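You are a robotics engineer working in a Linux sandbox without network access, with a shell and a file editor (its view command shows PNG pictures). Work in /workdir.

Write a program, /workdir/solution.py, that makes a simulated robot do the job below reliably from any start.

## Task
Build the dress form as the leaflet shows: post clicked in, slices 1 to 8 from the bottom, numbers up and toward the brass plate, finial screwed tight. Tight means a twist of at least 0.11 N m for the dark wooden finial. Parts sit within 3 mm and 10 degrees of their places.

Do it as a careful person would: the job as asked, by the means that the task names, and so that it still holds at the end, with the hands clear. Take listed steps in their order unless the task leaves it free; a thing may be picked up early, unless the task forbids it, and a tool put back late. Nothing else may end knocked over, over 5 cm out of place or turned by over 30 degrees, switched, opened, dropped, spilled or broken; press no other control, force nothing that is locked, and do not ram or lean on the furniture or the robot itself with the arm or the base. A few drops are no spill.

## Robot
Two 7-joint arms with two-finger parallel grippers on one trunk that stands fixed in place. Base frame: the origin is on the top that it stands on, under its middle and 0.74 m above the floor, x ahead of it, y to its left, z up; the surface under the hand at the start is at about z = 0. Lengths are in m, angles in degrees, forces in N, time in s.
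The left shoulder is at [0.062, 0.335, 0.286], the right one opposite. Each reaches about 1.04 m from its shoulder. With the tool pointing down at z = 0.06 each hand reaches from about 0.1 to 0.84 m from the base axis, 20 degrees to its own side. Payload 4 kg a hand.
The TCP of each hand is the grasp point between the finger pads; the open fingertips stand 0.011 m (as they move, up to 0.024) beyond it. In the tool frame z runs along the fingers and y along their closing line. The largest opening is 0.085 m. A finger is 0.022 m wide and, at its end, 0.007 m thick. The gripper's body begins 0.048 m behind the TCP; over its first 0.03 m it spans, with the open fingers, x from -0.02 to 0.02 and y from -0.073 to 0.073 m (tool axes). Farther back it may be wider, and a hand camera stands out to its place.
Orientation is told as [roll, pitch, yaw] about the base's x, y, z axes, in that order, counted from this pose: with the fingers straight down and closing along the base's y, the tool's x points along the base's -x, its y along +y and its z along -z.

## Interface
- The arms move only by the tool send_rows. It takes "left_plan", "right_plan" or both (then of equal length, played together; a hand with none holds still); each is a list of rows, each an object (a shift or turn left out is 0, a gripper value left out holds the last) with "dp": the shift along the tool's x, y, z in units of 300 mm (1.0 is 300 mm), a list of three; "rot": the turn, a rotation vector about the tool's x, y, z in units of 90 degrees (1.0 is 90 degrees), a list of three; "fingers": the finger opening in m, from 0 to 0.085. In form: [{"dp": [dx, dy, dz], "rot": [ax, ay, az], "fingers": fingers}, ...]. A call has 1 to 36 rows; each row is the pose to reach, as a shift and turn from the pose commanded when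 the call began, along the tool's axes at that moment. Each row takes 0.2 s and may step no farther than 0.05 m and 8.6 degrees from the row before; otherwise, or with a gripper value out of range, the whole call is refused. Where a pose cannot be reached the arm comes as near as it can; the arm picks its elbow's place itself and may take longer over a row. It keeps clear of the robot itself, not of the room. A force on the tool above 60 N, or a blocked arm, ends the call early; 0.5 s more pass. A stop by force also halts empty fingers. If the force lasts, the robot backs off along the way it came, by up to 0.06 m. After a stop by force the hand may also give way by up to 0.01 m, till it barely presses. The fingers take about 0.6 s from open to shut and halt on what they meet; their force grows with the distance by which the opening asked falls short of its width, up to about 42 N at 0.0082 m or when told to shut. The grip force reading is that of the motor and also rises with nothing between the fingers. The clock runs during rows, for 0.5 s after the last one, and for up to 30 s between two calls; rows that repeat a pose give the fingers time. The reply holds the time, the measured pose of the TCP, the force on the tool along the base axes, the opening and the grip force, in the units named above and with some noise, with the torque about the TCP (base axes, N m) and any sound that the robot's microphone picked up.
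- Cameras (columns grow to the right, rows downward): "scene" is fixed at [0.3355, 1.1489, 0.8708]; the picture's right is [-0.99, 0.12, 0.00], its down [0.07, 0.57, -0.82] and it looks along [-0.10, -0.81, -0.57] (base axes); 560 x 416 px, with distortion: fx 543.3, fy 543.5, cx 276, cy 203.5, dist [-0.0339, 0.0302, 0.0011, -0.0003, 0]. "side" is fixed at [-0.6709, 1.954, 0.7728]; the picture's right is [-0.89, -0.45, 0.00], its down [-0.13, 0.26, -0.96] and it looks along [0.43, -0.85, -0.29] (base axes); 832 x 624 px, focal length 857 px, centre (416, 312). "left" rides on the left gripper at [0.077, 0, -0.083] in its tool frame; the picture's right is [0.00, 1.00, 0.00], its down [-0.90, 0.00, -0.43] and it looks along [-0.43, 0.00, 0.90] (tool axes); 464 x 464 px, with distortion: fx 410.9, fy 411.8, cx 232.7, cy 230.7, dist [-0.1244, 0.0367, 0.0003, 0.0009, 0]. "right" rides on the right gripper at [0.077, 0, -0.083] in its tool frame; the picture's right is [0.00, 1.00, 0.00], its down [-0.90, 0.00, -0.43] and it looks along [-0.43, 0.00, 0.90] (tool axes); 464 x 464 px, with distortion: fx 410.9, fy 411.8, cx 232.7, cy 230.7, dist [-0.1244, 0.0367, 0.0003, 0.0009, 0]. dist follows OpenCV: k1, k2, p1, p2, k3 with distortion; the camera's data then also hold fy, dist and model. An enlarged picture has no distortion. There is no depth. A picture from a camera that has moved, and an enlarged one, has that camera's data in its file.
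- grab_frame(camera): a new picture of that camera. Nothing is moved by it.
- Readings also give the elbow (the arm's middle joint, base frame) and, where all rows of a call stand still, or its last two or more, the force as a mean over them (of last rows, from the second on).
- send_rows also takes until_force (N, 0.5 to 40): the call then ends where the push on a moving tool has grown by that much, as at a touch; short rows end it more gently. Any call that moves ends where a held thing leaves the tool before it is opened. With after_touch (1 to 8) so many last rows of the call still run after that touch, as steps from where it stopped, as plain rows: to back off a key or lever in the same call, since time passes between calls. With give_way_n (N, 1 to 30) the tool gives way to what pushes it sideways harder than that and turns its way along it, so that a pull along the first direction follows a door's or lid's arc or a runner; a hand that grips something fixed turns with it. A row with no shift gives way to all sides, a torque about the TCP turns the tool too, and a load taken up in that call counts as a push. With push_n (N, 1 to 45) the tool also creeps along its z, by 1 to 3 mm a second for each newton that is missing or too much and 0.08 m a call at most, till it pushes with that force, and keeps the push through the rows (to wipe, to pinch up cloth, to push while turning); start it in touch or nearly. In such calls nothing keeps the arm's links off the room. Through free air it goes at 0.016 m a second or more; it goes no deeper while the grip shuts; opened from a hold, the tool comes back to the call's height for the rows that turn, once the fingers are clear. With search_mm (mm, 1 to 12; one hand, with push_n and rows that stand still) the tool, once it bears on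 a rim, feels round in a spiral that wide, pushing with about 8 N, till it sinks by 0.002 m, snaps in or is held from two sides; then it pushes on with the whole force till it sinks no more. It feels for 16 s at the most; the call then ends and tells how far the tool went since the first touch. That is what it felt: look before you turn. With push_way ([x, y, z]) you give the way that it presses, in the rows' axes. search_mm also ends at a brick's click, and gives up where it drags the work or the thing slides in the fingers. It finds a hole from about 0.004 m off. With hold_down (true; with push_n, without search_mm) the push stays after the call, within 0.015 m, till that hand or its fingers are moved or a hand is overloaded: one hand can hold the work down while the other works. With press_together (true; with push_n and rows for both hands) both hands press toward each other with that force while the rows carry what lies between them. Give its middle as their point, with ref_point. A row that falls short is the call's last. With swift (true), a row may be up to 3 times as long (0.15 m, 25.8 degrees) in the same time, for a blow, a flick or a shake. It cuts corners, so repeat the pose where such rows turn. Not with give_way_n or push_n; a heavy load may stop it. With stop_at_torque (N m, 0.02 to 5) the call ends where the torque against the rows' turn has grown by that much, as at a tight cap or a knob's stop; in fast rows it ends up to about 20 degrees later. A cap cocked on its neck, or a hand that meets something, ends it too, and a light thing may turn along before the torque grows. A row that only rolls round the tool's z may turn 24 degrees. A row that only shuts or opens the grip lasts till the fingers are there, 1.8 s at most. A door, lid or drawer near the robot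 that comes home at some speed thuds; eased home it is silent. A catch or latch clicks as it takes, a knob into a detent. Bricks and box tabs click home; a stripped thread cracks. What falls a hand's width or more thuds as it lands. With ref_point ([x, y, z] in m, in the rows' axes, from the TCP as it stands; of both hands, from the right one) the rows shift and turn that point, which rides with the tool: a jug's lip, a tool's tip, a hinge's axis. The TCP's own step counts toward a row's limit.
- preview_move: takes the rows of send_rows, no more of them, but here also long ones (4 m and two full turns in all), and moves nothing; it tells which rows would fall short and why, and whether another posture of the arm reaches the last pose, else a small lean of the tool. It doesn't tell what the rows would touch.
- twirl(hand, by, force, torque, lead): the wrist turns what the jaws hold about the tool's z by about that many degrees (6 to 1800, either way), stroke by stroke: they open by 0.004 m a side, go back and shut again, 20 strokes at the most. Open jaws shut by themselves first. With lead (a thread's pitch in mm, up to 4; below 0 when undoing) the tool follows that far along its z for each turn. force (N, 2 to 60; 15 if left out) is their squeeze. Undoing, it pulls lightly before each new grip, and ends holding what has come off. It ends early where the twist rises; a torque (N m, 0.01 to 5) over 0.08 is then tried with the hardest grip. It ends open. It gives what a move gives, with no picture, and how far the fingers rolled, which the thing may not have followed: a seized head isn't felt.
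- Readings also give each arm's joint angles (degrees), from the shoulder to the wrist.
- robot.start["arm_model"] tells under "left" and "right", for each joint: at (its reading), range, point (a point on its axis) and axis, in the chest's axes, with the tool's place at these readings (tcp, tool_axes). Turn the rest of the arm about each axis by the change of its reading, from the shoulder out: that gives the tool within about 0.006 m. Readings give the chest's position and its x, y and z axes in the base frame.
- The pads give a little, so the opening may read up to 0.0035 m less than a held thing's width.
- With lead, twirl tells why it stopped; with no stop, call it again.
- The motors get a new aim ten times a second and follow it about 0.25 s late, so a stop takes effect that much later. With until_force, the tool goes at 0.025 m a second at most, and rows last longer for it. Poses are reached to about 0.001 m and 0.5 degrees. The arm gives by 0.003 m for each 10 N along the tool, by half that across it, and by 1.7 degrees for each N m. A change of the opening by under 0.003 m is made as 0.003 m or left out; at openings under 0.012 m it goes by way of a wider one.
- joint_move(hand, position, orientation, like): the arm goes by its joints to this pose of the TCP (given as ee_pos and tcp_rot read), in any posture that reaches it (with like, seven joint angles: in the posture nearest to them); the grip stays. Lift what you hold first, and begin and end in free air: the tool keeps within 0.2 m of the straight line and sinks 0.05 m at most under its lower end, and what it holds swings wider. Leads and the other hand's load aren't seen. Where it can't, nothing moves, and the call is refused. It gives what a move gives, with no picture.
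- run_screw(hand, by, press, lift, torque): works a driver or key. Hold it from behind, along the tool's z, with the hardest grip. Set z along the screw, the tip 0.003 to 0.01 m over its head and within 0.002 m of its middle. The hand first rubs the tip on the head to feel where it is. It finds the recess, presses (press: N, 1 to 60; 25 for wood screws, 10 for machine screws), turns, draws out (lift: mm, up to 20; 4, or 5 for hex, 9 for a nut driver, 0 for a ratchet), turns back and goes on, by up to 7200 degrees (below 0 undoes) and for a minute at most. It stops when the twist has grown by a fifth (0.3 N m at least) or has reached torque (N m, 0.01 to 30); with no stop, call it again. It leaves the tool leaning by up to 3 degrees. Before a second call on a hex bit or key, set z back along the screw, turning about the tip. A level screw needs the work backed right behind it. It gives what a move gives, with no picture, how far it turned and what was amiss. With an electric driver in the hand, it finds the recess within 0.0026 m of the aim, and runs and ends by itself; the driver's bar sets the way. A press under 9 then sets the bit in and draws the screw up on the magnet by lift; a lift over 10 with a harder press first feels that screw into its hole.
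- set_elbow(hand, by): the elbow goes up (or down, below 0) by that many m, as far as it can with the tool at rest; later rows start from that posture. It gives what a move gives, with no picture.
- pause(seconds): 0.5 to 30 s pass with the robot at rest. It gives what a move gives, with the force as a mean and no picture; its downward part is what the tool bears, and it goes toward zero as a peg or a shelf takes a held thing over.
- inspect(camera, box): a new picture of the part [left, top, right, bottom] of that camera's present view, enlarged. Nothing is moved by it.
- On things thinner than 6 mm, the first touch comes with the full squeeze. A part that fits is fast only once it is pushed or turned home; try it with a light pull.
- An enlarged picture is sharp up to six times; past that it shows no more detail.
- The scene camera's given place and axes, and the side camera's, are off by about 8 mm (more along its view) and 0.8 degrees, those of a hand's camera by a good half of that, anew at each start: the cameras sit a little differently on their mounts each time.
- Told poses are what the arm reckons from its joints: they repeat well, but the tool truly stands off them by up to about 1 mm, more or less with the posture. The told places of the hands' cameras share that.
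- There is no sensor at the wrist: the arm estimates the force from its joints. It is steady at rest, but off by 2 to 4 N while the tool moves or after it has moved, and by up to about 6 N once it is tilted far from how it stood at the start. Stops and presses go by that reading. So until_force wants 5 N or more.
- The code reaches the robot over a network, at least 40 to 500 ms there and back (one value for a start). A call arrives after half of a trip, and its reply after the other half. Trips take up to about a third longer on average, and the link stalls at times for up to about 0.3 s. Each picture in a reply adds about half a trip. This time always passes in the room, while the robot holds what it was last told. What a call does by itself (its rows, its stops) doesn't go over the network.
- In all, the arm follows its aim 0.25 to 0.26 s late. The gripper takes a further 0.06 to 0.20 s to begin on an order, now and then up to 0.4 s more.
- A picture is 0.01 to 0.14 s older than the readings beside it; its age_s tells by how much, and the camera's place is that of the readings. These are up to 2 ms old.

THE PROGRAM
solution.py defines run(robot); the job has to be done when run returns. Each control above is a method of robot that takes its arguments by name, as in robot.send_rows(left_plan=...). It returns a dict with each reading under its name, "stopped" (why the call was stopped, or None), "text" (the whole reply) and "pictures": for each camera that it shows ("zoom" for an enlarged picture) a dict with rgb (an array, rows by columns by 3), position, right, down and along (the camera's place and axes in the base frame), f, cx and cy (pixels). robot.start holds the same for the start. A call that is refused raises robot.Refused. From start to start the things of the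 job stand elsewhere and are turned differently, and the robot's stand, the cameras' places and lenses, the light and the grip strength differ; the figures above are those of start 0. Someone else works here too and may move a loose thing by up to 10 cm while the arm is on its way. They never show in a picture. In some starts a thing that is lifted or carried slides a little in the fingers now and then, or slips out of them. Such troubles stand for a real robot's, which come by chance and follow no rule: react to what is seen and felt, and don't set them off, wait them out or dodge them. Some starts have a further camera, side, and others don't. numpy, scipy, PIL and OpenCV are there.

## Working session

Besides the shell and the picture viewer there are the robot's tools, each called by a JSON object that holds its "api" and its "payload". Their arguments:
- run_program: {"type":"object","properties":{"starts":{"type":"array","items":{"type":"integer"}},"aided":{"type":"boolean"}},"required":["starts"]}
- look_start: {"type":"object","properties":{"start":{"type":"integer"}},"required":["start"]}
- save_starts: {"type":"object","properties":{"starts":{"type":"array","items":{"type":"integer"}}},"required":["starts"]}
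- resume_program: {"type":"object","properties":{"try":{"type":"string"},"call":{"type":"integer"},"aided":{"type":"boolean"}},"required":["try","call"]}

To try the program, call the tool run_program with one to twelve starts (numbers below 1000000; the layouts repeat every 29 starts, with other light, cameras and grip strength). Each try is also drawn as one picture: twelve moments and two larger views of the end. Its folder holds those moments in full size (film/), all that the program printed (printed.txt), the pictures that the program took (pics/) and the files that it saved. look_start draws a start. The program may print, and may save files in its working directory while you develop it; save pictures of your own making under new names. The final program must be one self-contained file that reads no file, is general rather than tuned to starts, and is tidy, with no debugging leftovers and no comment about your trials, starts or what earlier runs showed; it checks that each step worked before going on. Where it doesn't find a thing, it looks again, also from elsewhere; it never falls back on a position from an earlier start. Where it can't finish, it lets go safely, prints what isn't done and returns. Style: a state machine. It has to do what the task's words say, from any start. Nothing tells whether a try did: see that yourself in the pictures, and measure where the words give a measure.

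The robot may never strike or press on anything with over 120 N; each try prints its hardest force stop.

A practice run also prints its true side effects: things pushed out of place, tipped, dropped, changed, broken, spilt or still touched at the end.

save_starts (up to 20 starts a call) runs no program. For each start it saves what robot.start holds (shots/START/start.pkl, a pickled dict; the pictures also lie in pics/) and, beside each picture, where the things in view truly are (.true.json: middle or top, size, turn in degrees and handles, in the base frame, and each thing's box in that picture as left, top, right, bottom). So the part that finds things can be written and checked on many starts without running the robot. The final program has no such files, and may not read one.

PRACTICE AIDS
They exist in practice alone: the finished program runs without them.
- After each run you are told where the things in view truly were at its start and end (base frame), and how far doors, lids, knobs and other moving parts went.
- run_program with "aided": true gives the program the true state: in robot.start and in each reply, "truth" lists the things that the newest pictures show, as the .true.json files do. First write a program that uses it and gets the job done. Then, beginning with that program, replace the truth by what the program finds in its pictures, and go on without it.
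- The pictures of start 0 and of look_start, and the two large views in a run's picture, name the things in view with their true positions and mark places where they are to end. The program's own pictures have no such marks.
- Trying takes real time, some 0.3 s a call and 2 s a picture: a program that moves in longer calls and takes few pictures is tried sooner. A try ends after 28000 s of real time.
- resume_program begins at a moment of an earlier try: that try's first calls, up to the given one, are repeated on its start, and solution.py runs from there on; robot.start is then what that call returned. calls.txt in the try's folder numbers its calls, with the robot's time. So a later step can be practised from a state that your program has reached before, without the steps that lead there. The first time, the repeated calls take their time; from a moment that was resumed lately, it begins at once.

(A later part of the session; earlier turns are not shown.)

```bash
cd /workdir && cat src/dev.py; cat lab.py; cat x_fin.py; ls -d runs/*/ | wc -l; ls runs/*/snap* 2>/dev/null | awk -F/ '{print $2}' | uniq -c | tail -20; ls t*.py | tr '\n' ' '; grep -l "180" t*.py | tr '\n' ' '
```

```text
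import pickle, time, os
np.set_printoptions(precision=4, suppress=True, linewidth=200)
_LOG=[None]
def log(*a):
    if _LOG[0] is None: _LOG[0]=open('log.txt','w')
    print(*a,file=_LOG[0],flush=True)
class Spy:
    def __init__(s, robot):
        s.r = robot; s.start = robot.start; s.Refused = robot.Refused; s.n = 0; s.p = 0
        s.f = open('log.pkl', 'wb'); pickle.dump(('start', {}, robot.start), s.f)
    def note(s, *a):
        pickle.dump(('note', {}, a), s.f); s.f.flush()
    def __getattr__(s, name):
        def call(**k):
            try: r = getattr(s.r, name)(**k)
            except s.Refused as e:
                log('   REFUSED', name, e); pickle.dump(('refused', k, {'text': str(e)}), s.f); raise
            s.n += 1
            q = r
            if name == 'inspect':
                z = r['pictures']['zoom']
                q = {**r, 'pictures': {'zoom': {**z, 'rgb': cv2.imencode('.png', np.asarray(z['rgb']))[1]}}}
            pickle.dump((name, k, q), s.f); s.f.flush()
            if 'left_ee_pos' in r:
                h = k.get('hand') or ('left' if 'left_plan' in k else 'right')
                extra = [l for l in r['text'].split('\n') if l and not l.startswith(('t:', 'left_', 'right_', 'chest')) and 'joints allow' not in l]
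                o = {a: b for a, b in k.items() if a not in ('hand', 'left_plan', 'right_plan', 'position', 'orientation', 'like')}
                if 'like' in k: o = 'dq %.0f' % np.abs(np.array(k['like']) - r[h + '_joint angles']).max()
                log('  ', s.n, name[:5], h[0], r['t'], r[h + '_ee_pos'], r[h + '_tcp_rot'], 'F', r[h + '_force'], 'w', r[h + '_width'], r[h + '_grasp_force'], 'q', [int(x) for x in r[h + '_joint angles']], o or '', extra or '')
            else:
                log('  ', s.n, name, k['camera'][0], k['box'], 'pic', s.p); s.p += 1
            return r
        return call
def seen_as(tag, picture, *bodies):
    with open('fits.pkl', 'ab') as f:
        pickle.dump((tag, picture.number, picture.camera.correction, picture.camera.white, [(next((n for n, s in SHAPES.items() if s is b.shape), None), b.pose.copy(), b.match) for b in bodies]), f)
_init = Picture.__init__
_count = itertools.count()
def _numbered(s, *a):
    _init(s, *a); s.number = next(_count)
Picture.__init__ = _numbered
import io
class _Pickler(pickle.Pickler):
    def persistent_id(s, o):
        if isinstance(o, Shape): return ('shape', next((n for n, x in SHAPES.items() if x is o), 'post'))
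        if isinstance(o, type) and globals().get(o.__name__) is o and o.__module__ == Job.__module__: return ('class', o.__name__)
        if isinstance(o, Spy): return ('robot', 0)
        if isinstance(o, np.ndarray) and o.ndim == 3 and o.size > 100000: return ('zeros', o.shape)
def snapshot(job, state):
    b = io.BytesIO(); _Pickler(b).dump(job); spy = job.crew.left.link.robot
    log('STATE', state.__name__, job.name, spy.n)
    with open('snaps.pkl', 'ab') as f: pickle.dump((spy.n, state.__name__, job.name, b.getvalue()), f)
def snapshots(run):
    f, out = open(f'/workdir/runs/{run}/snaps.pkl', 'rb'), []
    while True:
        try: out.append(pickle.load(f))
        except EOFError: return out
def restore(run, call, robot=None, state=None):
    class U(pickle.Unpickler):
        def persistent_load(s, p): return {'shape': lambda: SHAPES[p[1]], 'class': lambda: globals()[p[1]], 'robot': lambda: robot, 'zeros': lambda: np.zeros(p[1], np.uint8)}[p[0]]()
    n, name, _, data = next(e for e in snapshots(run) if e[0] == call and state in (None, e[1]))
    if robot: robot.n = call
    job = U(io.BytesIO(data)).load()
    return job, getattr(job, name)
"""Offline helpers: load the sources and logged pictures."""
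import glob, types, pickle, mock, cv2, numpy as np
exec(compile(''.join(open(f).read() for f in sorted(glob.glob('/workdir/src/[a-z]_*.py'))),'src_all','exec'))
np.set_printoptions(precision=4, suppress=True, linewidth=200)
from sheet import sheet
def logged(path):
    L=mock.load(path+'/log.pkl'); start=L[0][2]
    link=Link(types.SimpleNamespace(start=start)); arms={h:Arm(link,h) for h in('left','right')}
    out=[]; tag=None
    for i,(n,k,r) in enumerate(L):
        if n=='note': tag=r[0]
        elif n=='inspect':
            z=r['pictures']['zoom']
            if np.ndim(z['rgb'])<3: z['rgb']=cv2.imdecode(z['rgb'],1)
            a=arms[k['camera']]; p=Picture(r['pictures']['zoom'],a.camera,a.opening); p.tag=tag; p.raw=np.asarray(r['pictures']['zoom']['rgb']); p.n=len(out); out.append(p)
        elif 'left_ee_pos' in r: link.readings=r
    return start,arms,out
def draw(p,bodies,gain=1.3,scale=2):
    im=np.clip(getattr(p,'raw',p.rgb)[...,::-1]*float(gain),0,255).astype('uint8'); im=cv2.resize(im,None,fx=scale,fy=scale,interpolation=cv2.INTER_CUBIC)
    for b in bodies:
        idx,w=visible_edges(p,b,[o for o in bodies if o is not b])
        if len(idx)==0: continue
        nm,off,m=find_edges(p,b,idx,0.4*MM); px=p.project(apply(b.pose,b.shape.points[idx]))[0]
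        for q,mm in zip(px,m): cv2.circle(im,np.int32(np.round((q+0.5)*scale-0.5)),2,(0,255,0) if mm>0.4 else (0,0,255),-1)
    return im
def tune(make,par,groups,reaches,calibrate=False,sigma=3.0,play=FREE,fixed=()):
    """groups: list of (body,[pictures]); joint Gauss-Newton on shape parameters, poses marginalised."""
    names=[n for n in par if n not in fixed]; par=dict(par)
    for reach in reaches:
        S=make(**par); D=[(make(**{**par,n:par[n]-1e-4}),) for n in names]
        D=[(d[0].points-S.points)/-1e-4 if len(d[0].points)==len(S.points) else None for d in D]
        if any(d is None for d in D):
            par={k:(v if k in fixed else v+np.random.uniform(-.01,.01)) for k,v in par.items()}; continue
        H=np.eye(len(names))/sigma**2; g=np.zeros(len(names))
        for body,pics in groups:
            body.shape=S; fit(body,pics,play,(max(reach,1),reach,reach))
            cams=list({p.camera for p in pics}) if calibrate else []
            N=6*(1+len(pics)+len(cams)); st=1/np.concatenate([play]+[JITTER]*len(pics)+[MOUNT]*len(cams))**2
            R=[];E=[];M=[]
            for j,p in enumerate(pics):
                idx,w=visible_edges(p,body)
                if len(idx)<4: continue
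                nm,off,m=find_edges(p,body,idx,reach*MM*1.3)
                rel=inverse(p.frame)@body.pose; loc=apply(rel,S.points[idx])
                pull=np.column_stack([nm,-(nm*loc[:,:2]).sum(1)/loc[:,2]]); bp=pull@rel[:3,:3]
                row=np.zeros((len(idx),N+len(names)))
                row[:,:6]=np.hstack([bp,np.radians(np.cross(S.points[idx],bp))])
                cj=-np.hstack([pull,np.radians(np.cross(loc,pull))]); row[:,6+6*j:12+6*j]=cj
                if calibrate: c=6*(1+len(pics)+cams.index(p.camera)); row[:,c:c+6]=cj
                for k,d in enumerate(D): row[:,N+k]=(d[idx]*bp).sum(1)
                R.append(row);E.append(off*loc[:,2]/p.focal);M.append(m*w)
            R=np.vstack(R);E=np.concatenate(E);M=np.concatenate(M)
            tr=M/(1+(E/(reach*MM))**2)/EDGE_NOISE**2
            A=(R.T*tr)@R; b=R.T@(tr*E); A[:N,:N]+=np.diag(st)
            K=np.linalg.solve(A[:N,:N],np.column_stack([A[:N,N:],b[:N]]))
            H+=A[N:,N:]-A[N:,:N]@K[:,:-1]; g+=b[N:]-A[N:,:N]@K[:,-1]
        step=np.linalg.solve(H,g); sd=np.sqrt(np.diag(np.linalg.inv(H)))
        for n,s in zip(names,step): par[n]+=s
    print(' '.join(f'{n}={par[n]:.2f}({s:.2f})' for n,s in zip(names,sd)),'match',np.round([b.match for b,_ in groups],2))
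    return par
def true_name(t,T):
    n=t['name']
    if 'slice' in n:
        key=(round(t['size'][0]*1000),round(t['size'][1]*1000))
        foot=[x for x in T if 'foot' in x['name']][0]
        if key==(90,58): return 'slice 2' if t['centre'][1]>foot['centre'][1] else 'slice 1'
        return 'slice %d'%{(80,52):3,(66,46):4,(78,56):5,(82,56):6,(92,54):7,(92,44):8}[key]
    for w in ('foot','sleeve','neck disc','neck','metal post','finial','leaflet'):
        if w in n: return {'neck disc':'disc','metal post':'post'}.get(w,w)
    return n

def data008():
    cal=pickle.load(open('/workdir/my/cal.pkl','rb')); D={}
    for st in cal:
        start,arms,P=logged(f'/workdir/runs/008_start{st}')
        for h,a in arms.items():
            a.camera.correction=cal[st][h]
            lg=np.log(np.vstack([p.rgb[:250].reshape(-1,3) for p in P if p.tag=='survey' and p.camera is a.camera])+2)
            a.camera.white=np.exp(np.median(lg-lg[:,1:2],axis=0)+np.median(lg[:,1]))
        for p in P: p.name=true_name(p.tag,start['truth']) if isinstance(p.tag,dict) else p.tag
        D[st]=(start,P)
    return D

def run(robot):
    robot = Spy(robot)
    job, st = restore('038_start187', 593, robot, 'approach')
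    job.crew.left.link.readings = robot.start
    foot = job.table.foot
    foot.pose = pose(turn(Z, heading(foot.pose[:3, 0])), foot.pose[:3, 3])
    for arm in job.crew.arms: arm.unreached = []
    job.run(st)
163
      1 025_start171
      1 025_start172
      1 025_start173
      1 026_start164
      1 027_start164
      1 029_start164
      1 033_start164
      1 036_start175
      1 036_start188
      1 036_start190
      1 037_start186
      1 037_start187
      1 037_start188
      1 037_start190
      1 038_start186
      1 038_start187
      1 038_start188
      1 038_start190
      1 039_start187
      1 043_start211
t1.py t10.py t11.py t12.py t13.py t14.py t15.py t16.py t17.py t18.py t19.py t2.py t20.py t21.py t22.py t23.py t24.py t25.py t26.py t27.py t28.py t3.py t30.py t31.py t32.py t33.py t34.py t4.py t40.py t41.py t5.py t50.py t51.py t52.py t53.py t54.py t55.py t56.py t57.py t58.py t59.py t6.py t60.py t61.py t62.py t63.py t64.py t65.py t66.py t67.py t68.py t69.py t7.py t70.py t71.py t8.py t9.py t_kin.py tt.py t12.py t2.py t57.py t62.py t67.py t68.py t69.py 
```

```bash
cd /workdir && cat src/e_shapes.py src/h_table.py
```

```text
# --------------------------------------------------------------------------------------------------------------
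# The shapes of the parts. A part's frame has its origin in the middle of its underside, z up along the post and
# x along the slot; the brass plate and the numbers lie toward -y. The rings of a shape are given in millimetres.
# --------------------------------------------------------------------------------------------------------------

AROUND = np.radians(np.arange(0, 360, 9))
CIRCLE = np.column_stack([np.cos(AROUND), np.sin(AROUND)])
SQUARE = CIRCLE / np.abs(CIRCLE).max(axis=1, keepdims=True)


def oval(z, length, width=None, forward=0.0, outline=CIRCLE):
    points = outline * (length / 2, (length if width is None else width) / 2) - (0, forward)
    return np.column_stack([points, np.full(len(points), z)]) * MM


def oblong(z, length, width, forward=0.0):
    return oval(z, length, width, forward, SQUARE)


def block_about(rings):
    points = np.vstack(rings)
    low, high = points.min(axis=0), points.max(axis=0)
    middle, half = (low + high) / 2, (high - low) / 2
    cornered = (np.abs(points - middle) > 0.95 * half).all(axis=1).any()
    return Solid(pose(place=middle), half, 0.0 if cornered else half[:2].min())


class Shape:
    """Surfaces, each drawn through a list of rings that runs up its outside, and the edges that they may show."""

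    def __init__(self, *surfaces):
        self.rings = np.array(surfaces[0])
        quads, edges = [], []
        for rings in map(np.array, surfaces):
            rings = np.concatenate([rings, rings[:1]])
            ahead = np.roll(rings, -1, axis=1)
            corners = np.stack([rings[:-1], ahead[:-1], ahead[1:], rings[1:]], axis=2)
            normals = unit(np.cross(corners[:, :, 2] - corners[:, :, 0], corners[:, :, 3] - corners[:, :, 1]))
            quads.append(np.concatenate([corners, normals[:, :, None]], axis=2).reshape(-1, 5, 3))
            edges += [np.stack([rings[:-1], ahead[:-1], normals, np.roll(normals, 1, axis=0)], axis=2),
                      np.stack([rings[:-1], rings[1:], normals, np.roll(normals, 1, axis=1)], axis=2)]
        quads = np.concatenate(quads)
        self.quads, self.normals = quads[:, :4], quads[:, 4]
        start, end, left, right = np.concatenate([e.reshape(-1, 4, 3) for e in edges]).transpose(1, 0, 2)
        length, bend = np.linalg.norm(end - start, axis=1), (left * right).sum(axis=1)
        real = (bend < 0.9999) & (length > 0) & left.any(axis=1) & right.any(axis=1)
        counts = np.ceil(length / (4 * MM)).astype(int) * real
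        index = np.repeat(np.arange(len(counts)), counts)
        share = np.concatenate([(np.arange(count) + 0.5) / count for count in counts])[:, None]
        self.points, self.tangents = start[index] + share * (end - start)[index], unit(end - start)[index]
        self.sides, self.sharp = np.stack([left[index], right[index]]), bend[index] < 0.8
        self.spans = length[index] / counts[index]
        low, high = self.rings.min(axis=(0, 1)), self.rings.max(axis=(0, 1))
        self.middle, self.half, self.height = (low + high) / 2, (high - low) / 2, high[2]
        self.taper = max(np.ptp(self.rings[1, :, 1]) - np.ptp(self.rings[2, :, 1]), 0.0)
        self.blocks = [block_about(pair) for pair in zip(self.rings, self.rings[1:]) if pair[1][0, 2] > pair[0][0, 2]]

    def edges(self, eye):
        """The indices of the edge points that face an eye given in the part's frame, and which are on an outline."""
        facing = (self.sides * (eye - self.points)).sum(axis=2) > 0
        outline = facing[0] != facing[1]
        index = np.flatnonzero(outline | (facing[0] & self.sharp))
        return index, outline[index]

    def hides(self, eye, points):
        """Which of the points the shape hides from the eye, all in the part's frame."""
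        front = ((eye - self.quads[:, 0]) * self.normals).sum(axis=1) > 1e-6
        corners, normals, sights = self.quads[front] - eye, self.normals[front], points - eye
        walls = np.cross(corners, np.roll(corners, -1, axis=1))
        within = (sights @ walls.reshape(-1, 3).T).reshape(len(points), len(corners), 4).max(axis=2) <= 0
        behind = sights @ normals.T < (corners[:, 0] * normals).sum(axis=1) - 0.15 * MM
        return (within & behind).any(axis=1)


def tube(height, outer, bore):
    return Shape([oval(0, bore), oval(0, outer), oval(height, outer), oval(height, bore)])


SLOT, BAR = (15.0, 9.2), (13.7, 7.9)
TENON = [oval(0, 0), oblong(0, *BAR), oblong(20, *BAR), oval(20, 29.8), oval(23.8, 29.8), oblong(23.8, *BAR)]
STUD = [oblong(214.4, *BAR), oblong(220.5, 6.1, 6.1), oval(220.5, 5.9), oval(237.2, 5.9), oval(238.2, 4),
        oval(238.2, 0)]
BRASS_PLATE = [oblong(13, 0, 0, 37.2), oblong(13.1, 34, 13.8, 37.2), oblong(13.1, 0, 0, 37.2)]
BODY_CUTS = [(86, 54, 0), (90, 58, -1), (80, 52, -1), (62, 43, 0), (66, 46, 1.5), (78, 56, 4), (82, 54, 3), (92, 44, 0),
             (44, 34, 0)]
SHAPES = {
    'foot': Shape([oval(0, 0), oval(0, 116), oval(7.3, 116), oval(7.3, 104.6), oval(12, 99.5), oval(12, 50.8),
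                   oval(28, 38.5), oblong(28, 14.8, 8.8), oblong(8, 14.8, 8.8), oval(8, 0)], BRASS_PLATE),
    'post': Shape(TENON + STUD),
    'sleeve': tube(36, 30, 17.4),
    **{f'slice {number}': Shape([oblong(0, *SLOT), oval(0, *below), oval(18, *above), oblong(18, *SLOT)])
       for number, (below, above) in enumerate(zip(BODY_CUTS, BODY_CUTS[1:]), 1)},
    'neck': tube(18, 28, 17.4),
    'disc': tube(8, 32, 7.2),
    'finial': Shape([oval(0, 6.6), oval(0, 18), oval(12, 18), oval(16.4, 28), oval(28.4, 27.4), oval(34.2, 8),
                     oval(34.2, 0), oval(14, 0), oval(14, 6.6)]),
    'holder': Shape([oval(0, 0), oblong(0, 50, 45), oblong(23, 50, 45), oblong(23, 15.5, 9.5), oblong(3, 15.5, 9.5),
                     oval(3, 0)]),
}
COLLAR = Shape([oval(20, 20), oval(20, 29.8), oval(23.8, 29.8), oval(23.8, 20)])
POST_END, POST_TIP, PLATE_ALONE = Shape(TENON), Shape(STUD), Shape(BRASS_PLATE)
COLOURS = {name: {'sleeve': 'dark', 'finial': 'dark', 'disc': 'brass'}.get(name, 'pale')
           for name in SHAPES if name not in ('foot', 'post')}
ROUND = ('sleeve', 'neck', 'disc', 'finial')
REVERSIBLE = ('sleeve', 'neck', 'disc')
PLATE = np.array([0, -37.2, 13.1]) * MM
TENON_IN_HOLDER = 4 * MM

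# The leaflet's order, with the height of each part's underside over that of the foot. The finial's seat is the start
# of the thread, from which it is screwed down on the disc.
SEATS = {'post': 8 * MM, 'sleeve': 32 * MM, **{f'slice {n + 1}': (68 + 17.9 * n) * MM for n in range(8)},
         'neck': 211 * MM, 'disc': 229 * MM, 'finial': 243 * MM}
THREAD_LENGTH, THREAD_PITCH = 6 * MM, 1 * MM
POST_TOP = SEATS['post'] + SHAPES['post'].height

DIGITS = np.array([[[cell == '#' for cell in digit] for digit in line.split()] for line in """
    ....##..  ..####..  ..####..  ...####.  .######.  ..####..  .######.  ..####..
    ..####..  .######.  .######.  ..#####.  .######.  .######.  .######.  .######.
    ..####..  .######.  .######.  ..#####.  .###....  .###.##.  ....###.  .##..##.
    ...###..  .##..##.  .##..##.  ..#####.  .##.....  .##..##.  ....###.  .##..##.
    ...###..  .##..##.  ....###.  ..#####.  .######.  .##.....  ....##..  .######.
    ...###..  ....###.  ...####.  .##.###.  .######.  .#####..  ...###..  ..####..
    ...###..  ....##..  ...####.  .##.###.  .##..##.  .######.  ...###..  .######.
    ...###..  ...###..  ....###.  .##.###.  .....##.  .##..##.  ...##...  .##..##.
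    ...###..  ..###...  .##..##.  .##.###.  .##..##.  .##..##.  ..###...  .##..##.
    ...###..  ..##....  .##..##.  #######.  .##..##.  .##..##.  ..###...  .##..##.
    ...###..  .####...  .######.  .######.  .######.  .######.  ..##....  .######.
    ...###..  .######.  .######.  ....###.  .######.  .######.  ..##....  .######.
    ...###..  .######.  ..####..  ....###.  ..####..  ..####..  ..##....  ..####..
""".strip().splitlines()], float).transpose(1, 0, 2)


# --------------------------------------------------------------------------------------------------------------
# What is known of the table
# --------------------------------------------------------------------------------------------------------------

TABLE_TOP = barrier((0, 0, 0), Z)
ELBOW_ROOM = 0.68
SEARCHED_SIDEWAYS = 0.6
TALLEST = 0.27
SURE = 0.42


class Table:
    """The form as far as it is built, the loose things about it, and the places that have not been seen yet."""

    def __init__(self):
        self.foot, self.built, self.loose = None, [], {}
        self.leaflet, self.boards, self.pegs, self.clutter = None, [], [], []
        self.unseen = {'all': barrier((0, 0, TALLEST), Z)}
        self.middle, self.far_end = 0.06, 0.68

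    def seat(self, name):
        return self.foot.pose @ pose(place=(0, 0, SEATS[name]))

    @property
    def form(self):
        return [self.foot] + stacked(self.foot.pose, self.built) if self.foot else []

    def bodies(self, without=None):
        return self.form + [body for name, body in self.loose.items() if name != without]

    def supports(self):
        """What parts rest on, and fingertips may come very close to."""
        bodies = [body for body in self.form if body.shape is not SHAPES['post']]
        return [TABLE_TOP, *self.boards] + [solid for body in bodies for solid in body.solids]

    def hindrances(self, without=None):
        solids = [barrier((self.far_end, 0, 0), -X), barrier((0, self.middle - ELBOW_ROOM, 0), Y)]
        solids += [*self.unseen.values(), *self.pegs, *self.clutter] + ([self.leaflet] if self.leaflet else [])
        bodies = self.form[1:2] + [body for name, body in self.loose.items() if name != without]
        return solids + [solid for body in bodies for solid in body.solids]

    def solids(self, without=None):
        return self.supports() + self.hindrances(without)

    def floor(self, points, margin=2 * MM):
        """The height of the table or board under each point; the boards count as wider by the margin."""
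        return np.where(distances(points * (1, 1, 0), self.boards) < margin, BOARD_HEIGHT, 0.0)

    def settle(self, body):
        """Take a body that nearly lies flat to lie flat, and one that nearly touches the floor to rest on it."""
        axes = body.pose[:3, :3]
        if min(body.tilt, 180 - body.tilt) < 2.5:
            axes = axes_along(Z * np.sign(axes[2, 2]), axes[:, 0])
            body.pose = pose(axes, body.middle - axes @ body.shape.middle)
        points = apply(body.pose, body.shape.points)
        gap = (points[:, 2] - self.floor(points, -3 * MM)).min()
        if abs(gap) < 3.5 * MM:
            body.pose = shifted(body.pose, -gap * Z)
        return body

    def settled(self, name, body):
        """How a part comes to lie when it is let go on the floor: one that only slants drops flat."""
        if min(body.tilt, 180 - body.tilt) > (65 if name.startswith('slice') else 20):
            return body
        axes = swing_onto(body.pose[:3, 2], Z * np.sign(body.pose[2, 2])) @ body.pose[:3, :3]
        return resting(body.shape, axes, body.middle, self.floor(body.middle))

    def free_spots(self, name, count):
        """Flat places to put a part down, the roomiest first and well apart."""
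        ahead, aside = np.arange(0.22, 0.52, 0.02), self.middle + np.arange(-0.5, 0.51, 0.02)
        grid = np.array(list(itertools.product(ahead, aside, [0])))
        slabs = [Solid(board.frame, (*board.half[:2], 1)) for board in self.boards]
        flat = np.abs(distances(grid, slabs)) > SHAPES[name].half[0] + 0.015
        grid[:, 2] = self.floor(grid)
        room = flat * distances(grid + 0.01 * Z, self.hindrances(name) + self.foot.solids)
        room *= 1 - 0.5 * np.linalg.norm(grid - (0.38, self.middle, 0), axis=1)
        spots = []
        while len(spots) < count and room.max() > 0.045:
            spots.append(grid[room.argmax()])
            room[np.linalg.norm(grid - spots[-1], axis=1) < 0.14] = 0
        return spots

    def missing(self):
        return [name for name in SEATS if name not in self.built and name not in self.loose]

    def searched(self, picture):
        """The pixels that show the work area, and not the leaflet, the robot or what is on the foot."""
        points = picture.level(0.015)
        area = (np.abs(points[..., 1] - self.middle) < SEARCHED_SIDEWAYS) & (np.abs(points[..., 0] - 0.41) < 0.3)
        for height in np.arange(0.012, TALLEST, 0.02):
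            area[area] = distances(picture.level(height)[area], [self.leaflet]) > 0
        on_foot = covered(picture, [Body(PLATE_ALONE, self.foot.pose), *self.form[1:]], 4)
        return area & (picture.open_view > 0) & ~on_foot

    def unexplained(self, picture, margin):
        """The wooden or brass patches of a picture that no known body accounts for."""
        patches = filled(picture.colours['warm'] & self.searched(picture)) > 0
        return patches & ~covered(picture, self.loose.values(), margin)

    def forget_moved(self, picture):
        """Drop the loose things that the picture should show but does not."""
        for name, body in list(self.loose.items()):
            if picture.shows(apply(body.pose, body.shape.rings)).mean() > 0.9:
                found = fit(Body(body.shape, body.pose), [picture], (0.01, 0.01, 0.001, 3, 3, 30), (2, 1.5, 1, 1),
                            self.bodies(name))
                if found.match < 0.4 or np.linalg.norm(found.middle - body.middle) > 4 * MM:
                    del self.loose[name]

    def forget_parts(self):
        """Keep the loose things only as obstacles, so that they are recognised anew."""
        self.clutter += [solid for body in self.loose.values() for solid in body.solids]
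        self.loose.clear()

    def note_boards(self, picture):
        for board in find_boards(picture):
            self.boards = [old for old in self.boards if np.linalg.norm(old.frame[:3, 3] - board.frame[:3, 3]) > 0.15]
            self.boards.append(board)

    def note_parts(self, spots, pictures):
        """Recognise the thing at each spot in its close pictures."""
        for spot, close in zip(spots, pictures):
            names = [name for name in COLOURS if name not in self.built and name not in self.loose]
            close = [picture for picture in close if picture.shows(spot)]
            if names and close and distances(spot, [s for body in self.loose.values() for s in body.solids]) > 0:
                sureness, name, body = recognise(spot, close, names)
                if sureness > SURE:
                    self.loose[name] = self.settle(body)

    def note_pegs(self, picture):
        """Small wooden dots with a board's green round them are its pegs."""
        dots = picture.colours['warm'] & ~covered(picture, self.bodies(), 4)
        for spot, radius in patch_middles(picture, dots, 1.7 * MM):
            spot = picture.on_level(picture.project(spot)[0], (BOARD_HEIGHT + PEG_HEIGHT) / 2)
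            ring = picture.project(spot + 0.009 * direction(np.arange(0, 360, 30)))[0]
            green = sample(np.uint8(picture.colours['green']), ring).mean()
            if radius < 4 * MM and green > 0.6 and distances(spot, self.pegs) > 2 * MM:
                self.pegs.append(rod(spot * (1, 1, 0), np.append(spot[:2], PEG_HEIGHT), 3.5 * MM))

    def note_clutter(self, picture):
        """Whatever else shows counts as an obstacle."""
        self.clutter = [solid for solid in self.clutter if not picture.shows(solid.frame[:3, 3])]
        patches = self.unexplained(picture, 2) & ~covered(picture, [self.foot], 3)
        for spot, radius in patch_middles(picture, patches, 5 * MM):
            self.clutter.append(rod(spot * (1, 1, 0), np.append(spot[:2], 0.04), 1.8 * radius))
```

```bash
cd /workdir && cat src/c_arm.py src/i_looking.py
```

```text
# --------------------------------------------------------------------------------------------------------------
# Moving an arm and taking its pictures
# --------------------------------------------------------------------------------------------------------------

ROADMAPS = ((0.03, 120), (0.016, 120), (0.014, 10))  # The room to keep, and how many random postures to draw.
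PRESSING_LEAD = 4  # Millimetres a turn; more than the thread's pitch, so that the hand bears down on the form.
GIVE = (1, 1, 2)  # How the arm yields along the tool's axes; a push aimed that much aside comes out straight.


class Link:
    """The robot's controls, the newest readings, and the sounds heard so far."""

    def __init__(self, robot):
        self.robot, self.readings, self.sounds = robot, robot.start, []

    def call(self, control, **arguments):
        try:
            reply = getattr(self.robot, control)(**arguments)
        except self.robot.Refused as refusal:
            raise Refusal(f'{control} was refused: {refusal}') from None
        if 'left_ee_pos' in reply:
            self.readings = reply
        self.sounds += re.findall('heard: (.*)', reply.get('text', ''))
        return reply


class Arm:
    def __init__(self, link, name):
        start = link.readings
        self.link, self.name, self.side = link, name, 1 if name == 'left' else -1
        self.kinematics = Kinematics(start['arm_model'][name],
                                     pose(np.array(start['chest axes']).T, start['chest position']))
        self.camera = Camera(self)
        self.aim = self.tool
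        self.load, self.random = np.zeros((0, 4)), np.random.default_rng(0)
        self.parked, self.parked_solids, self.calibrated = False, [], False
        self.trail, self.unreached = [], []

    def reading(self, what):
        return np.array(self.link.readings[f'{self.name}_{what}'])

    @property
    def tool(self):
        swing = Rotation.from_euler('xyz', self.reading('tcp_rot'), degrees=True).as_matrix()
        return pose(swing @ TOOL_DOWN, self.reading('ee_pos'))

    @property
    def joints(self):
        return self.reading('joint angles')

    @property
    def opening(self):
        return float(self.reading('width'))

    @property
    def balls(self):
        return np.vstack([hand_balls(self.opening), self.load])

    def glide(self, *goals, step=0.03, opening=None, rest=0, **options):
        """Go through the poses along straight lines. Returns the reply."""
        frames, last = [], self.aim
        for goal in goals:
            swing = np.linalg.norm(rotation_vector(last[:3, :3].T @ goal[:3, :3]))
            count = int(np.ceil(max(np.linalg.norm(goal[:3, 3] - last[:3, 3]) / step, swing / 8, 1)))
            frames += [between(last, goal, (i + 1) / count) for i in range(count)]
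            last = goal
        frames += [last] * rest
        self.parked = False
        for first in range(0, len(frames), 36):
            chunk, rows = frames[first:first + 36], []
            for frame in chunk:
                change = inverse(self.aim) @ frame
                shift, swing = change[:3, 3] / 0.3, rotation_vector(change[:3, :3]) / 90
                rows.append({'dp': shift.tolist(), 'rot': swing.tolist()})
                if opening is not None:
                    rows[-1]['fingers'] = float(np.clip(opening, 0, WIDEST))
            reply = self.link.call('send_rows', **{f'{self.name}_plan': rows}, **options)
            fell_short = 'out of reach' in reply['text']
            self.aim = self.tool if reply['stopped'] or fell_short or 'push_n' in options else chunk[-1]
            if fell_short:
                raise NoWay(f'the {self.name} hand fell short of its goal')
            if reply['stopped']:
                break
        return reply

    def press(self, goal, force, **options):
        """Go to the goal, or stay there, while pushing straight down with that force."""
        return self.glide(goal, push_n=force, push_way=unit(-self.aim[2, :3] * GIVE).tolist(), **options)

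    def grip(self, opening):
        return self.glide(self.aim, opening=opening)

    def twirl(self, by, twist):
        """Screw on what is between the fingers, by so many degrees at the most. Tells whether it took the twist."""
        while by >= 30:
            reply = self.link.call('twirl', hand=self.name, by=min(by, 540), force=20, torque=twist, lead=PRESSING_LEAD)
            start, self.aim, rolled = self.aim, self.tool, reply['fingers rolled']
            if reply['stopped'] and 'twist' not in reply['stopped']:
                break
            wound = self.joints[6] * (self.kinematics.axes[6] @ self.kinematics.tool[:3, 2])
            upright = swing_onto(self.aim[:3, 2], start[:3, 2]) @ self.aim[:3, :3] @ turn(Z, -wound)
            self.glide(pose(upright, start[:3, 3] - THREAD_PITCH * rolled / 360 * Z))
            if reply['stopped']:
                return True
            by -= max(rolled, 90)
        return False

    def gaps(self, joints, solids, balls):
        tool, links = self.kinematics.gaps(joints, solids)
        return np.minimum(links, ball_gaps(tool, balls, solids + MAST + [self.kinematics.column]))

    def rate_postures(self, paths, solids):
        """For each straight-line path [path, frame]: the cost of each posture that can follow it, and its joints."""
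        joints = self.kinematics.postures(paths.reshape(-1, 4, 4)).reshape(*paths.shape[:2], -1, 7)
        jumps = np.abs(np.diff(joints, axis=1)).max(axis=(1, 3), initial=0)
        usable = np.isfinite(joints).all(axis=(1, 3)) & (jumps < 70)
        cost = np.full(usable.shape, np.inf)
        chosen = joints.transpose(0, 2, 1, 3)[usable]
        if len(chosen):
            gap = self.kinematics.gaps(chosen.reshape(-1, 7), solids)[1].reshape(chosen.shape[:2]).min(axis=1)
            slack = self.kinematics.slack(chosen).min(axis=1)
            straight = np.abs(chosen[..., [3, 5]]).min(axis=(1, 2))
            swivel = np.repeat(SWIVELS, 4)[np.nonzero(usable)[1]]
            twisted = np.maximum(np.abs(chosen[:, 0, [0, 2, 4]]) - 90, 0).sum(axis=1)
            rating = (0.5 * np.abs(swivel) + 4 * np.maximum(22 - slack, 0) + 1500 * np.maximum(0.06 - gap, 0)
                      + 3 * np.maximum(30 - straight, 0) + twisted)
            cost[usable] = np.where(gap > LINK_MARGIN, rating, np.inf)
        return cost, joints[:, 0]

    def travel(self, paths, solids, like=None):
        """Go round the solids to the beginning of whichever of the paths suits the arm best. Returns its index."""
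        paths = np.array(paths)
        cost, joints = self.rate_postures(paths, solids)
        change = np.abs(np.nan_to_num(joints) - (self.joints if like is None else like))
        cost += 0.35 * change.max(axis=-1) + 0.05 * change.sum(axis=-1)
        cost[ball_gaps(paths[:, 0], self.balls, solids) < 0.004] = np.inf
        for roadmap, flat in itertools.product(ROADMAPS, np.argsort(cost, axis=None)[:5]):
            index, way = np.unravel_index(flat, cost.shape)
            route = self.route(joints[index, way], solids, *roadmap) if np.isfinite(cost[index, way]) else None
            if route is not None:
                self.trail = (self.trail + route[:-1])[-10:]
                self.follow(route, paths[index, 0])
                return int(index)
        self.unreached.append(paths[cost.min(axis=1).argmin(), 0])
        raise NoWay(f'no clear way for the {self.name} arm')

    def route(self, goal, solids, margin, count):
        """The shortest chain of postures to the goal whose legs are clear, from the arm's trail and random ones."""
        start, balls, limits = self.joints, self.balls, self.kinematics.limits
        ends = np.array([start, goal])
        end_gaps = self.gaps(ends, solids, balls)

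        def roomy(steps):
            needed = end_gaps - 0.004 + 0.001 * np.abs(steps[:, None] - ends).max(axis=2)
            return (self.gaps(steps, solids, balls) >= np.minimum(needed.min(axis=1), margin)).all()

        def clear(a, b):
            steps = np.linspace(a, b, int(np.abs(b - a).max() / 2) + 2)
            return roomy(steps[::6]) and roomy(steps)

        def scattered(about, spread):
            postures = about + spread * self.random.normal(size=(len(spread), 7))
            return np.clip(postures, limits[:, 0] + JOINT_MARGIN, limits[:, 1] - JOINT_MARGIN)

        def way_out(posture):
            for _ in range(7):
                steps = scattered(posture, np.full((60, 1), 2.5))
                posture = steps[self.gaps(steps, solids, balls).argmax()]
                yield posture

        if clear(start, goal):
            return [start, goal]
        shares, spread = self.random.uniform(-0.1, 1.1, (500, 1)), self.random.uniform(6, 35, (500, 1))
        nodes = scattered(start + shares * (goal - start), spread)
        nodes = nodes[self.gaps(nodes, solids, balls) > margin + 0.02][:count]
        nodes = np.vstack([start, goal, *way_out(start), *way_out(goal), *self.trail, nodes])
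        length = 8 + np.linalg.norm(nodes[:, None] - nodes, axis=2) ** 1.15
        known = set()
        for _ in range(400):
            cost, before = dijkstra(length, indices=0, return_predecessors=True)
            if not np.isfinite(cost[1]):
                break
            chain = [1]
            while chain[0] != 0:
                chain.insert(0, before[chain[0]])
            for leg in zip(chain, chain[1:]):
                if leg not in known and not clear(*nodes[list(leg)]):
                    length[leg] = length[leg[::-1]] = np.inf
                    break
                known.add(leg)
            else:
                return list(nodes[chain])
        return None

    def follow(self, route, goal):
        """Go along the route in hops that stay close to straight lines; a short one that is refused goes by rows."""
        legs = list(zip(route, route[1:]))
        while legs:
            a, b = legs.pop(0)
            frames = self.kinematics.forward(np.linspace(a, b, 9))[0]
            track, end = frames[:, :3, 3], frames[-1] if legs else goal
            bulge = np.linalg.norm(track - np.linspace(track[0], track[-1], 9), axis=1).max()
            straight = bulge < 0.1 and track[:, 2].min() > track[[0, -1], 2].min() - 0.025
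            if straight and self.hop(end, b):
                continue
            if np.abs(b - a).max() > 16:
                legs[:0] = [(a, (a + b) / 2), ((a + b) / 2, b)]
            else:
                self.check_stop(self.glide(frames[4], end))

    def check_stop(self, reply):
        if reply['stopped']:
            raise Trouble(f'the {self.name} arm was stopped on its way: {reply["stopped"]}')

    def hop(self, goal, joints):
        """Go to the pose by the joints. Tells whether the robot took the move."""
        angles = Rotation.from_matrix(goal[:3, :3] @ TOOL_DOWN).as_euler('xyz', degrees=True)
        try:
            reply = self.link.call('joint_move', hand=self.name, position=goal[:3, 3].tolist(),
                                   orientation=angles.tolist(), like=joints.tolist())
        except Refusal:
            return False
        self.aim, self.parked = self.tool if reply['stopped'] else goal, False
        self.check_stop(reply)
        return True


# --------------------------------------------------------------------------------------------------------------
# The two arms over the table, and how they look at it
# --------------------------------------------------------------------------------------------------------------

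LOOK_DOWN = hand_axes(180, CAMERA_LEAN)
SURVEY_HEIGHT = 0.55
BEFORE_MAST = 0.04


class Crew:
    """Both arms; one works while the other waits high up."""

    def __init__(self, robot):
        link = Link(robot)
        self.left, self.right = self.arms = Arm(link, 'left'), Arm(link, 'right')
        self.table = Table()

    def other(self, arm):
        return self.right if arm is self.left else self.left

    def nearest(self, place):
        return self.left if place[1] > self.table.middle else self.right

    def obstacles(self, arm):
        other = self.other(arm)
        return self.table.solids() + other.kinematics.solids(other.joints)

    def park(self, arm):
        if not arm.parked:
            place = (0.34, arm.side * max(0.4, 0.38 + arm.side * self.table.middle), 0.66)
            arm.travel([[pose(hand_axes(180, 55) @ turn(Z, roll), place)] for roll in (0, 180)], self.obstacles(arm))
            arm.parked, arm.parked_solids = True, arm.kinematics.solids(arm.joints)

    def clear_away(self):
        for arm in self.arms:
            with suppress(Trouble):
                self.park(arm)

    def travel(self, arm, paths, like=None):
        self.park(self.other(arm))
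        return arm.travel(paths, self.obstacles(arm), like)

    def look_at(self, arm, point, distance, attitudes):
        tools = [arm.camera.viewpoint(point, distance, axes) for axes in attitudes]
        paths = [[tool] for tool in tools if tool[0, 3] > BEFORE_MAST]
        if not paths:
            raise NoWay('there is no room to look from there')
        self.travel(arm, paths)

    def look_from(self, arm, point, distance, azimuth=0, slant=0):
        """Bring the camera to look at the point from about that azimuth, at that slant off the vertical."""
        self.look_at(arm, point, distance, [turn(direction(azimuth + spare + 90), slant) @ turn(Z, roll) @ LOOK_DOWN
                                            for spare in (0, -35, 35) for roll in (0, -30, 30, -60, 60)])

    def find_foot(self, arm):
        """Look down from one place after another till the foot shows."""
        known = [self.table.foot.middle[:2]] if self.table.foot else []
        for x, y in known + [(0.32, -0.08), (0.28, -0.22), (0.28, 0.08), (0.4, -0.08), (0.3, 0.25), (0.3, -0.35)]:
            self.look_from(arm, np.array([x, y, 0]), SURVEY_HEIGHT - 0.05)
            picture = arm.camera.shoot()
            arm.camera.balance(picture)
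            foot = find_foot(picture, self.table.built)
            if foot:
                return foot
        raise Trouble('the foot was not found')

    def find_form(self):
        """Look aslant at the form from its plate's side, and note where it stands. Returns the arm that saw it.
        The next part counts as built here, since it may be on the post and would pass for the plate."""
        table = self.table
        front, parts = heading(table.foot.pose[:3, :3] @ PLATE), list(SEATS)[:len(table.built) + 1]
        for across, aside in itertools.product((1, -1), (0, -50, 50, -100, 100)):
            arm = self.nearest(table.middle * Y + across * direction(front + aside))
            with suppress(NoWay):
                self.look_from(arm, table.foot.middle + 0.08 * Z, 0.48, front + aside, 38)
                foot = find_foot(arm.camera.shoot(), parts)
                if foot:
                    close = arm.camera.shoot(foot.middle, 0.09)
                    unturned = Body(foot.shape, pose(table.foot.pose[:3, :3], foot.pose[:3, 3]))
                    fits = [fit(body, [close], LEVEL, covers=stacked(body.pose, parts)) for body in (unturned, foot)]
                    table.foot = max(fits, key=lambda body: body.match + plate_share(close, body.pose, parts))
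                    return arm
        raise Trouble('the form was not found')

    def calibrate(self, arm):
        """Find how the camera sits on its mount, from pictures of the foot from several sides."""
        table, camera = self.table, arm.camera
        foot = self.find_foot(arm)
        if not table.foot:
            table.middle = foot.middle[1]
            table.unseen = {'left': Solid(pose(place=(0.4, table.middle + 0.66, 0)), (0.25, 0.5, TALLEST)),
                            'right': Solid(pose(place=(0.4, table.middle - 0.66, 0)), (0.25, 0.5, TALLEST)),
                            'leaflet': Solid(pose(place=(0.68, table.middle, 0)), (0.2, 0.3, TALLEST)),
                            'middle': barrier((0, 0, 0.05), Z)}
        table.foot, pictures = foot, [camera.shoot(foot.middle, 0.08)]
        for azimuth, lean, distance in ((0, 0, 0.28), (90, 10, 0.3), (90, 45, 0.26), (165, 20, 0.24), (0, 25, 0.2)):
            attitudes = [hand_axes(180 - arm.side * azimuth + spare, lean) for spare in (0, -15, 15)]
            with suppress(NoWay):
                self.look_at(arm, foot.middle, distance, attitudes)
                pictures.append(camera.shoot(foot.middle, 0.08))
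        if len(pictures) < 4 or not calibrate(foot, pictures):
            raise Trouble(f'the {arm.name} camera could not be calibrated')
        arm.calibrated = True

    def find_leaflet(self, arm):
        for spread, slant in ((0.11, 12), (0.07, 22), (0.15, 5)):
            pictures = []
            for side in (arm.side, -arm.side):
                axes = turn(X, -side * 100 * spread) @ turn(Y, -slant) @ LOOK_DOWN
                self.look_at(arm, np.array([0.55, self.table.middle, 0.08]), 0.54, [axes])
                pictures.append(arm.camera.shoot())
            self.table.leaflet = find_leaflet(pictures)
            if self.table.leaflet:
                del self.table.unseen['leaflet']
                self.table.far_end = self.table.leaflet.frame[0, 3] + 0.04
                return
        raise Trouble('the leaflet was not found')

    def survey(self, arm, point, azimuth):
        """Look at the table about a point, from above and then aslant, and bring what is known of it up to date."""
        table, camera = self.table, arm.camera
        point = np.append(point[:2], 0)
        self.look_from(arm, point, SURVEY_HEIGHT)
        above = camera.shoot()
        table.note_boards(above)
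        table.forget_moved(above)
        spots = [spot for spot, _ in patch_middles(above, table.unexplained(above, 1), 8 * MM)]
        lines = post_lines(above, table.searched(above)) if 'post' in table.missing() else []
        close = [[camera.shoot(spot, 0.065)] for spot in spots]
        if spots or lines:
            self.look_from(arm, point, SURVEY_HEIGHT - 0.05, azimuth, 28)
            aslant = camera.shoot()
            for spot, pictures in zip(spots, close):
                pictures += [camera.shoot(spot, 0.065)] if aslant.shows(spot) else []
            table.note_parts(spots, close)
            for picture in itertools.chain(*close):
                table.note_pegs(picture)
            if 'post' in table.missing():
                self.note_post(camera, lines + post_lines(aslant, table.searched(aslant)), [above, aslant])
        table.note_clutter(above)

    def note_post(self, camera, lines, pictures):
        """Try the post lying along each line, and standing in the foot or its holder; confirm the best by its ends."""
        table, covers = self.table, self.table.bodies()
        rated = [fit_lying_post(spot, way, pictures, covers) for spot, way in lines]
        stands = [body.pose @ pose(place=TENON_IN_HOLDER * Z) for name, body in table.loose.items() if name == 'holder']
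        for frame in (table.seat('post'), *stands):
            standing = fit(Body(SHAPES['post'], frame), pictures, covers=covers)
            rated.append((standing.match * ends_match(standing.pose, pictures, covers, 0.6), standing))
        for _, body in sorted(rated, key=lambda entry: -entry[0])[:2]:
            ends = [camera.shoot(apply(body.pose, (0, 0, along)), 0.05) for along in (0.035, 0.205)]
            fit(body, pictures + ends, covers=covers)
            if body.match * ends_match(body.pose, ends, covers, 0.6) > 0.3:
                table.loose['post'] = table.settle(body)
                return
```

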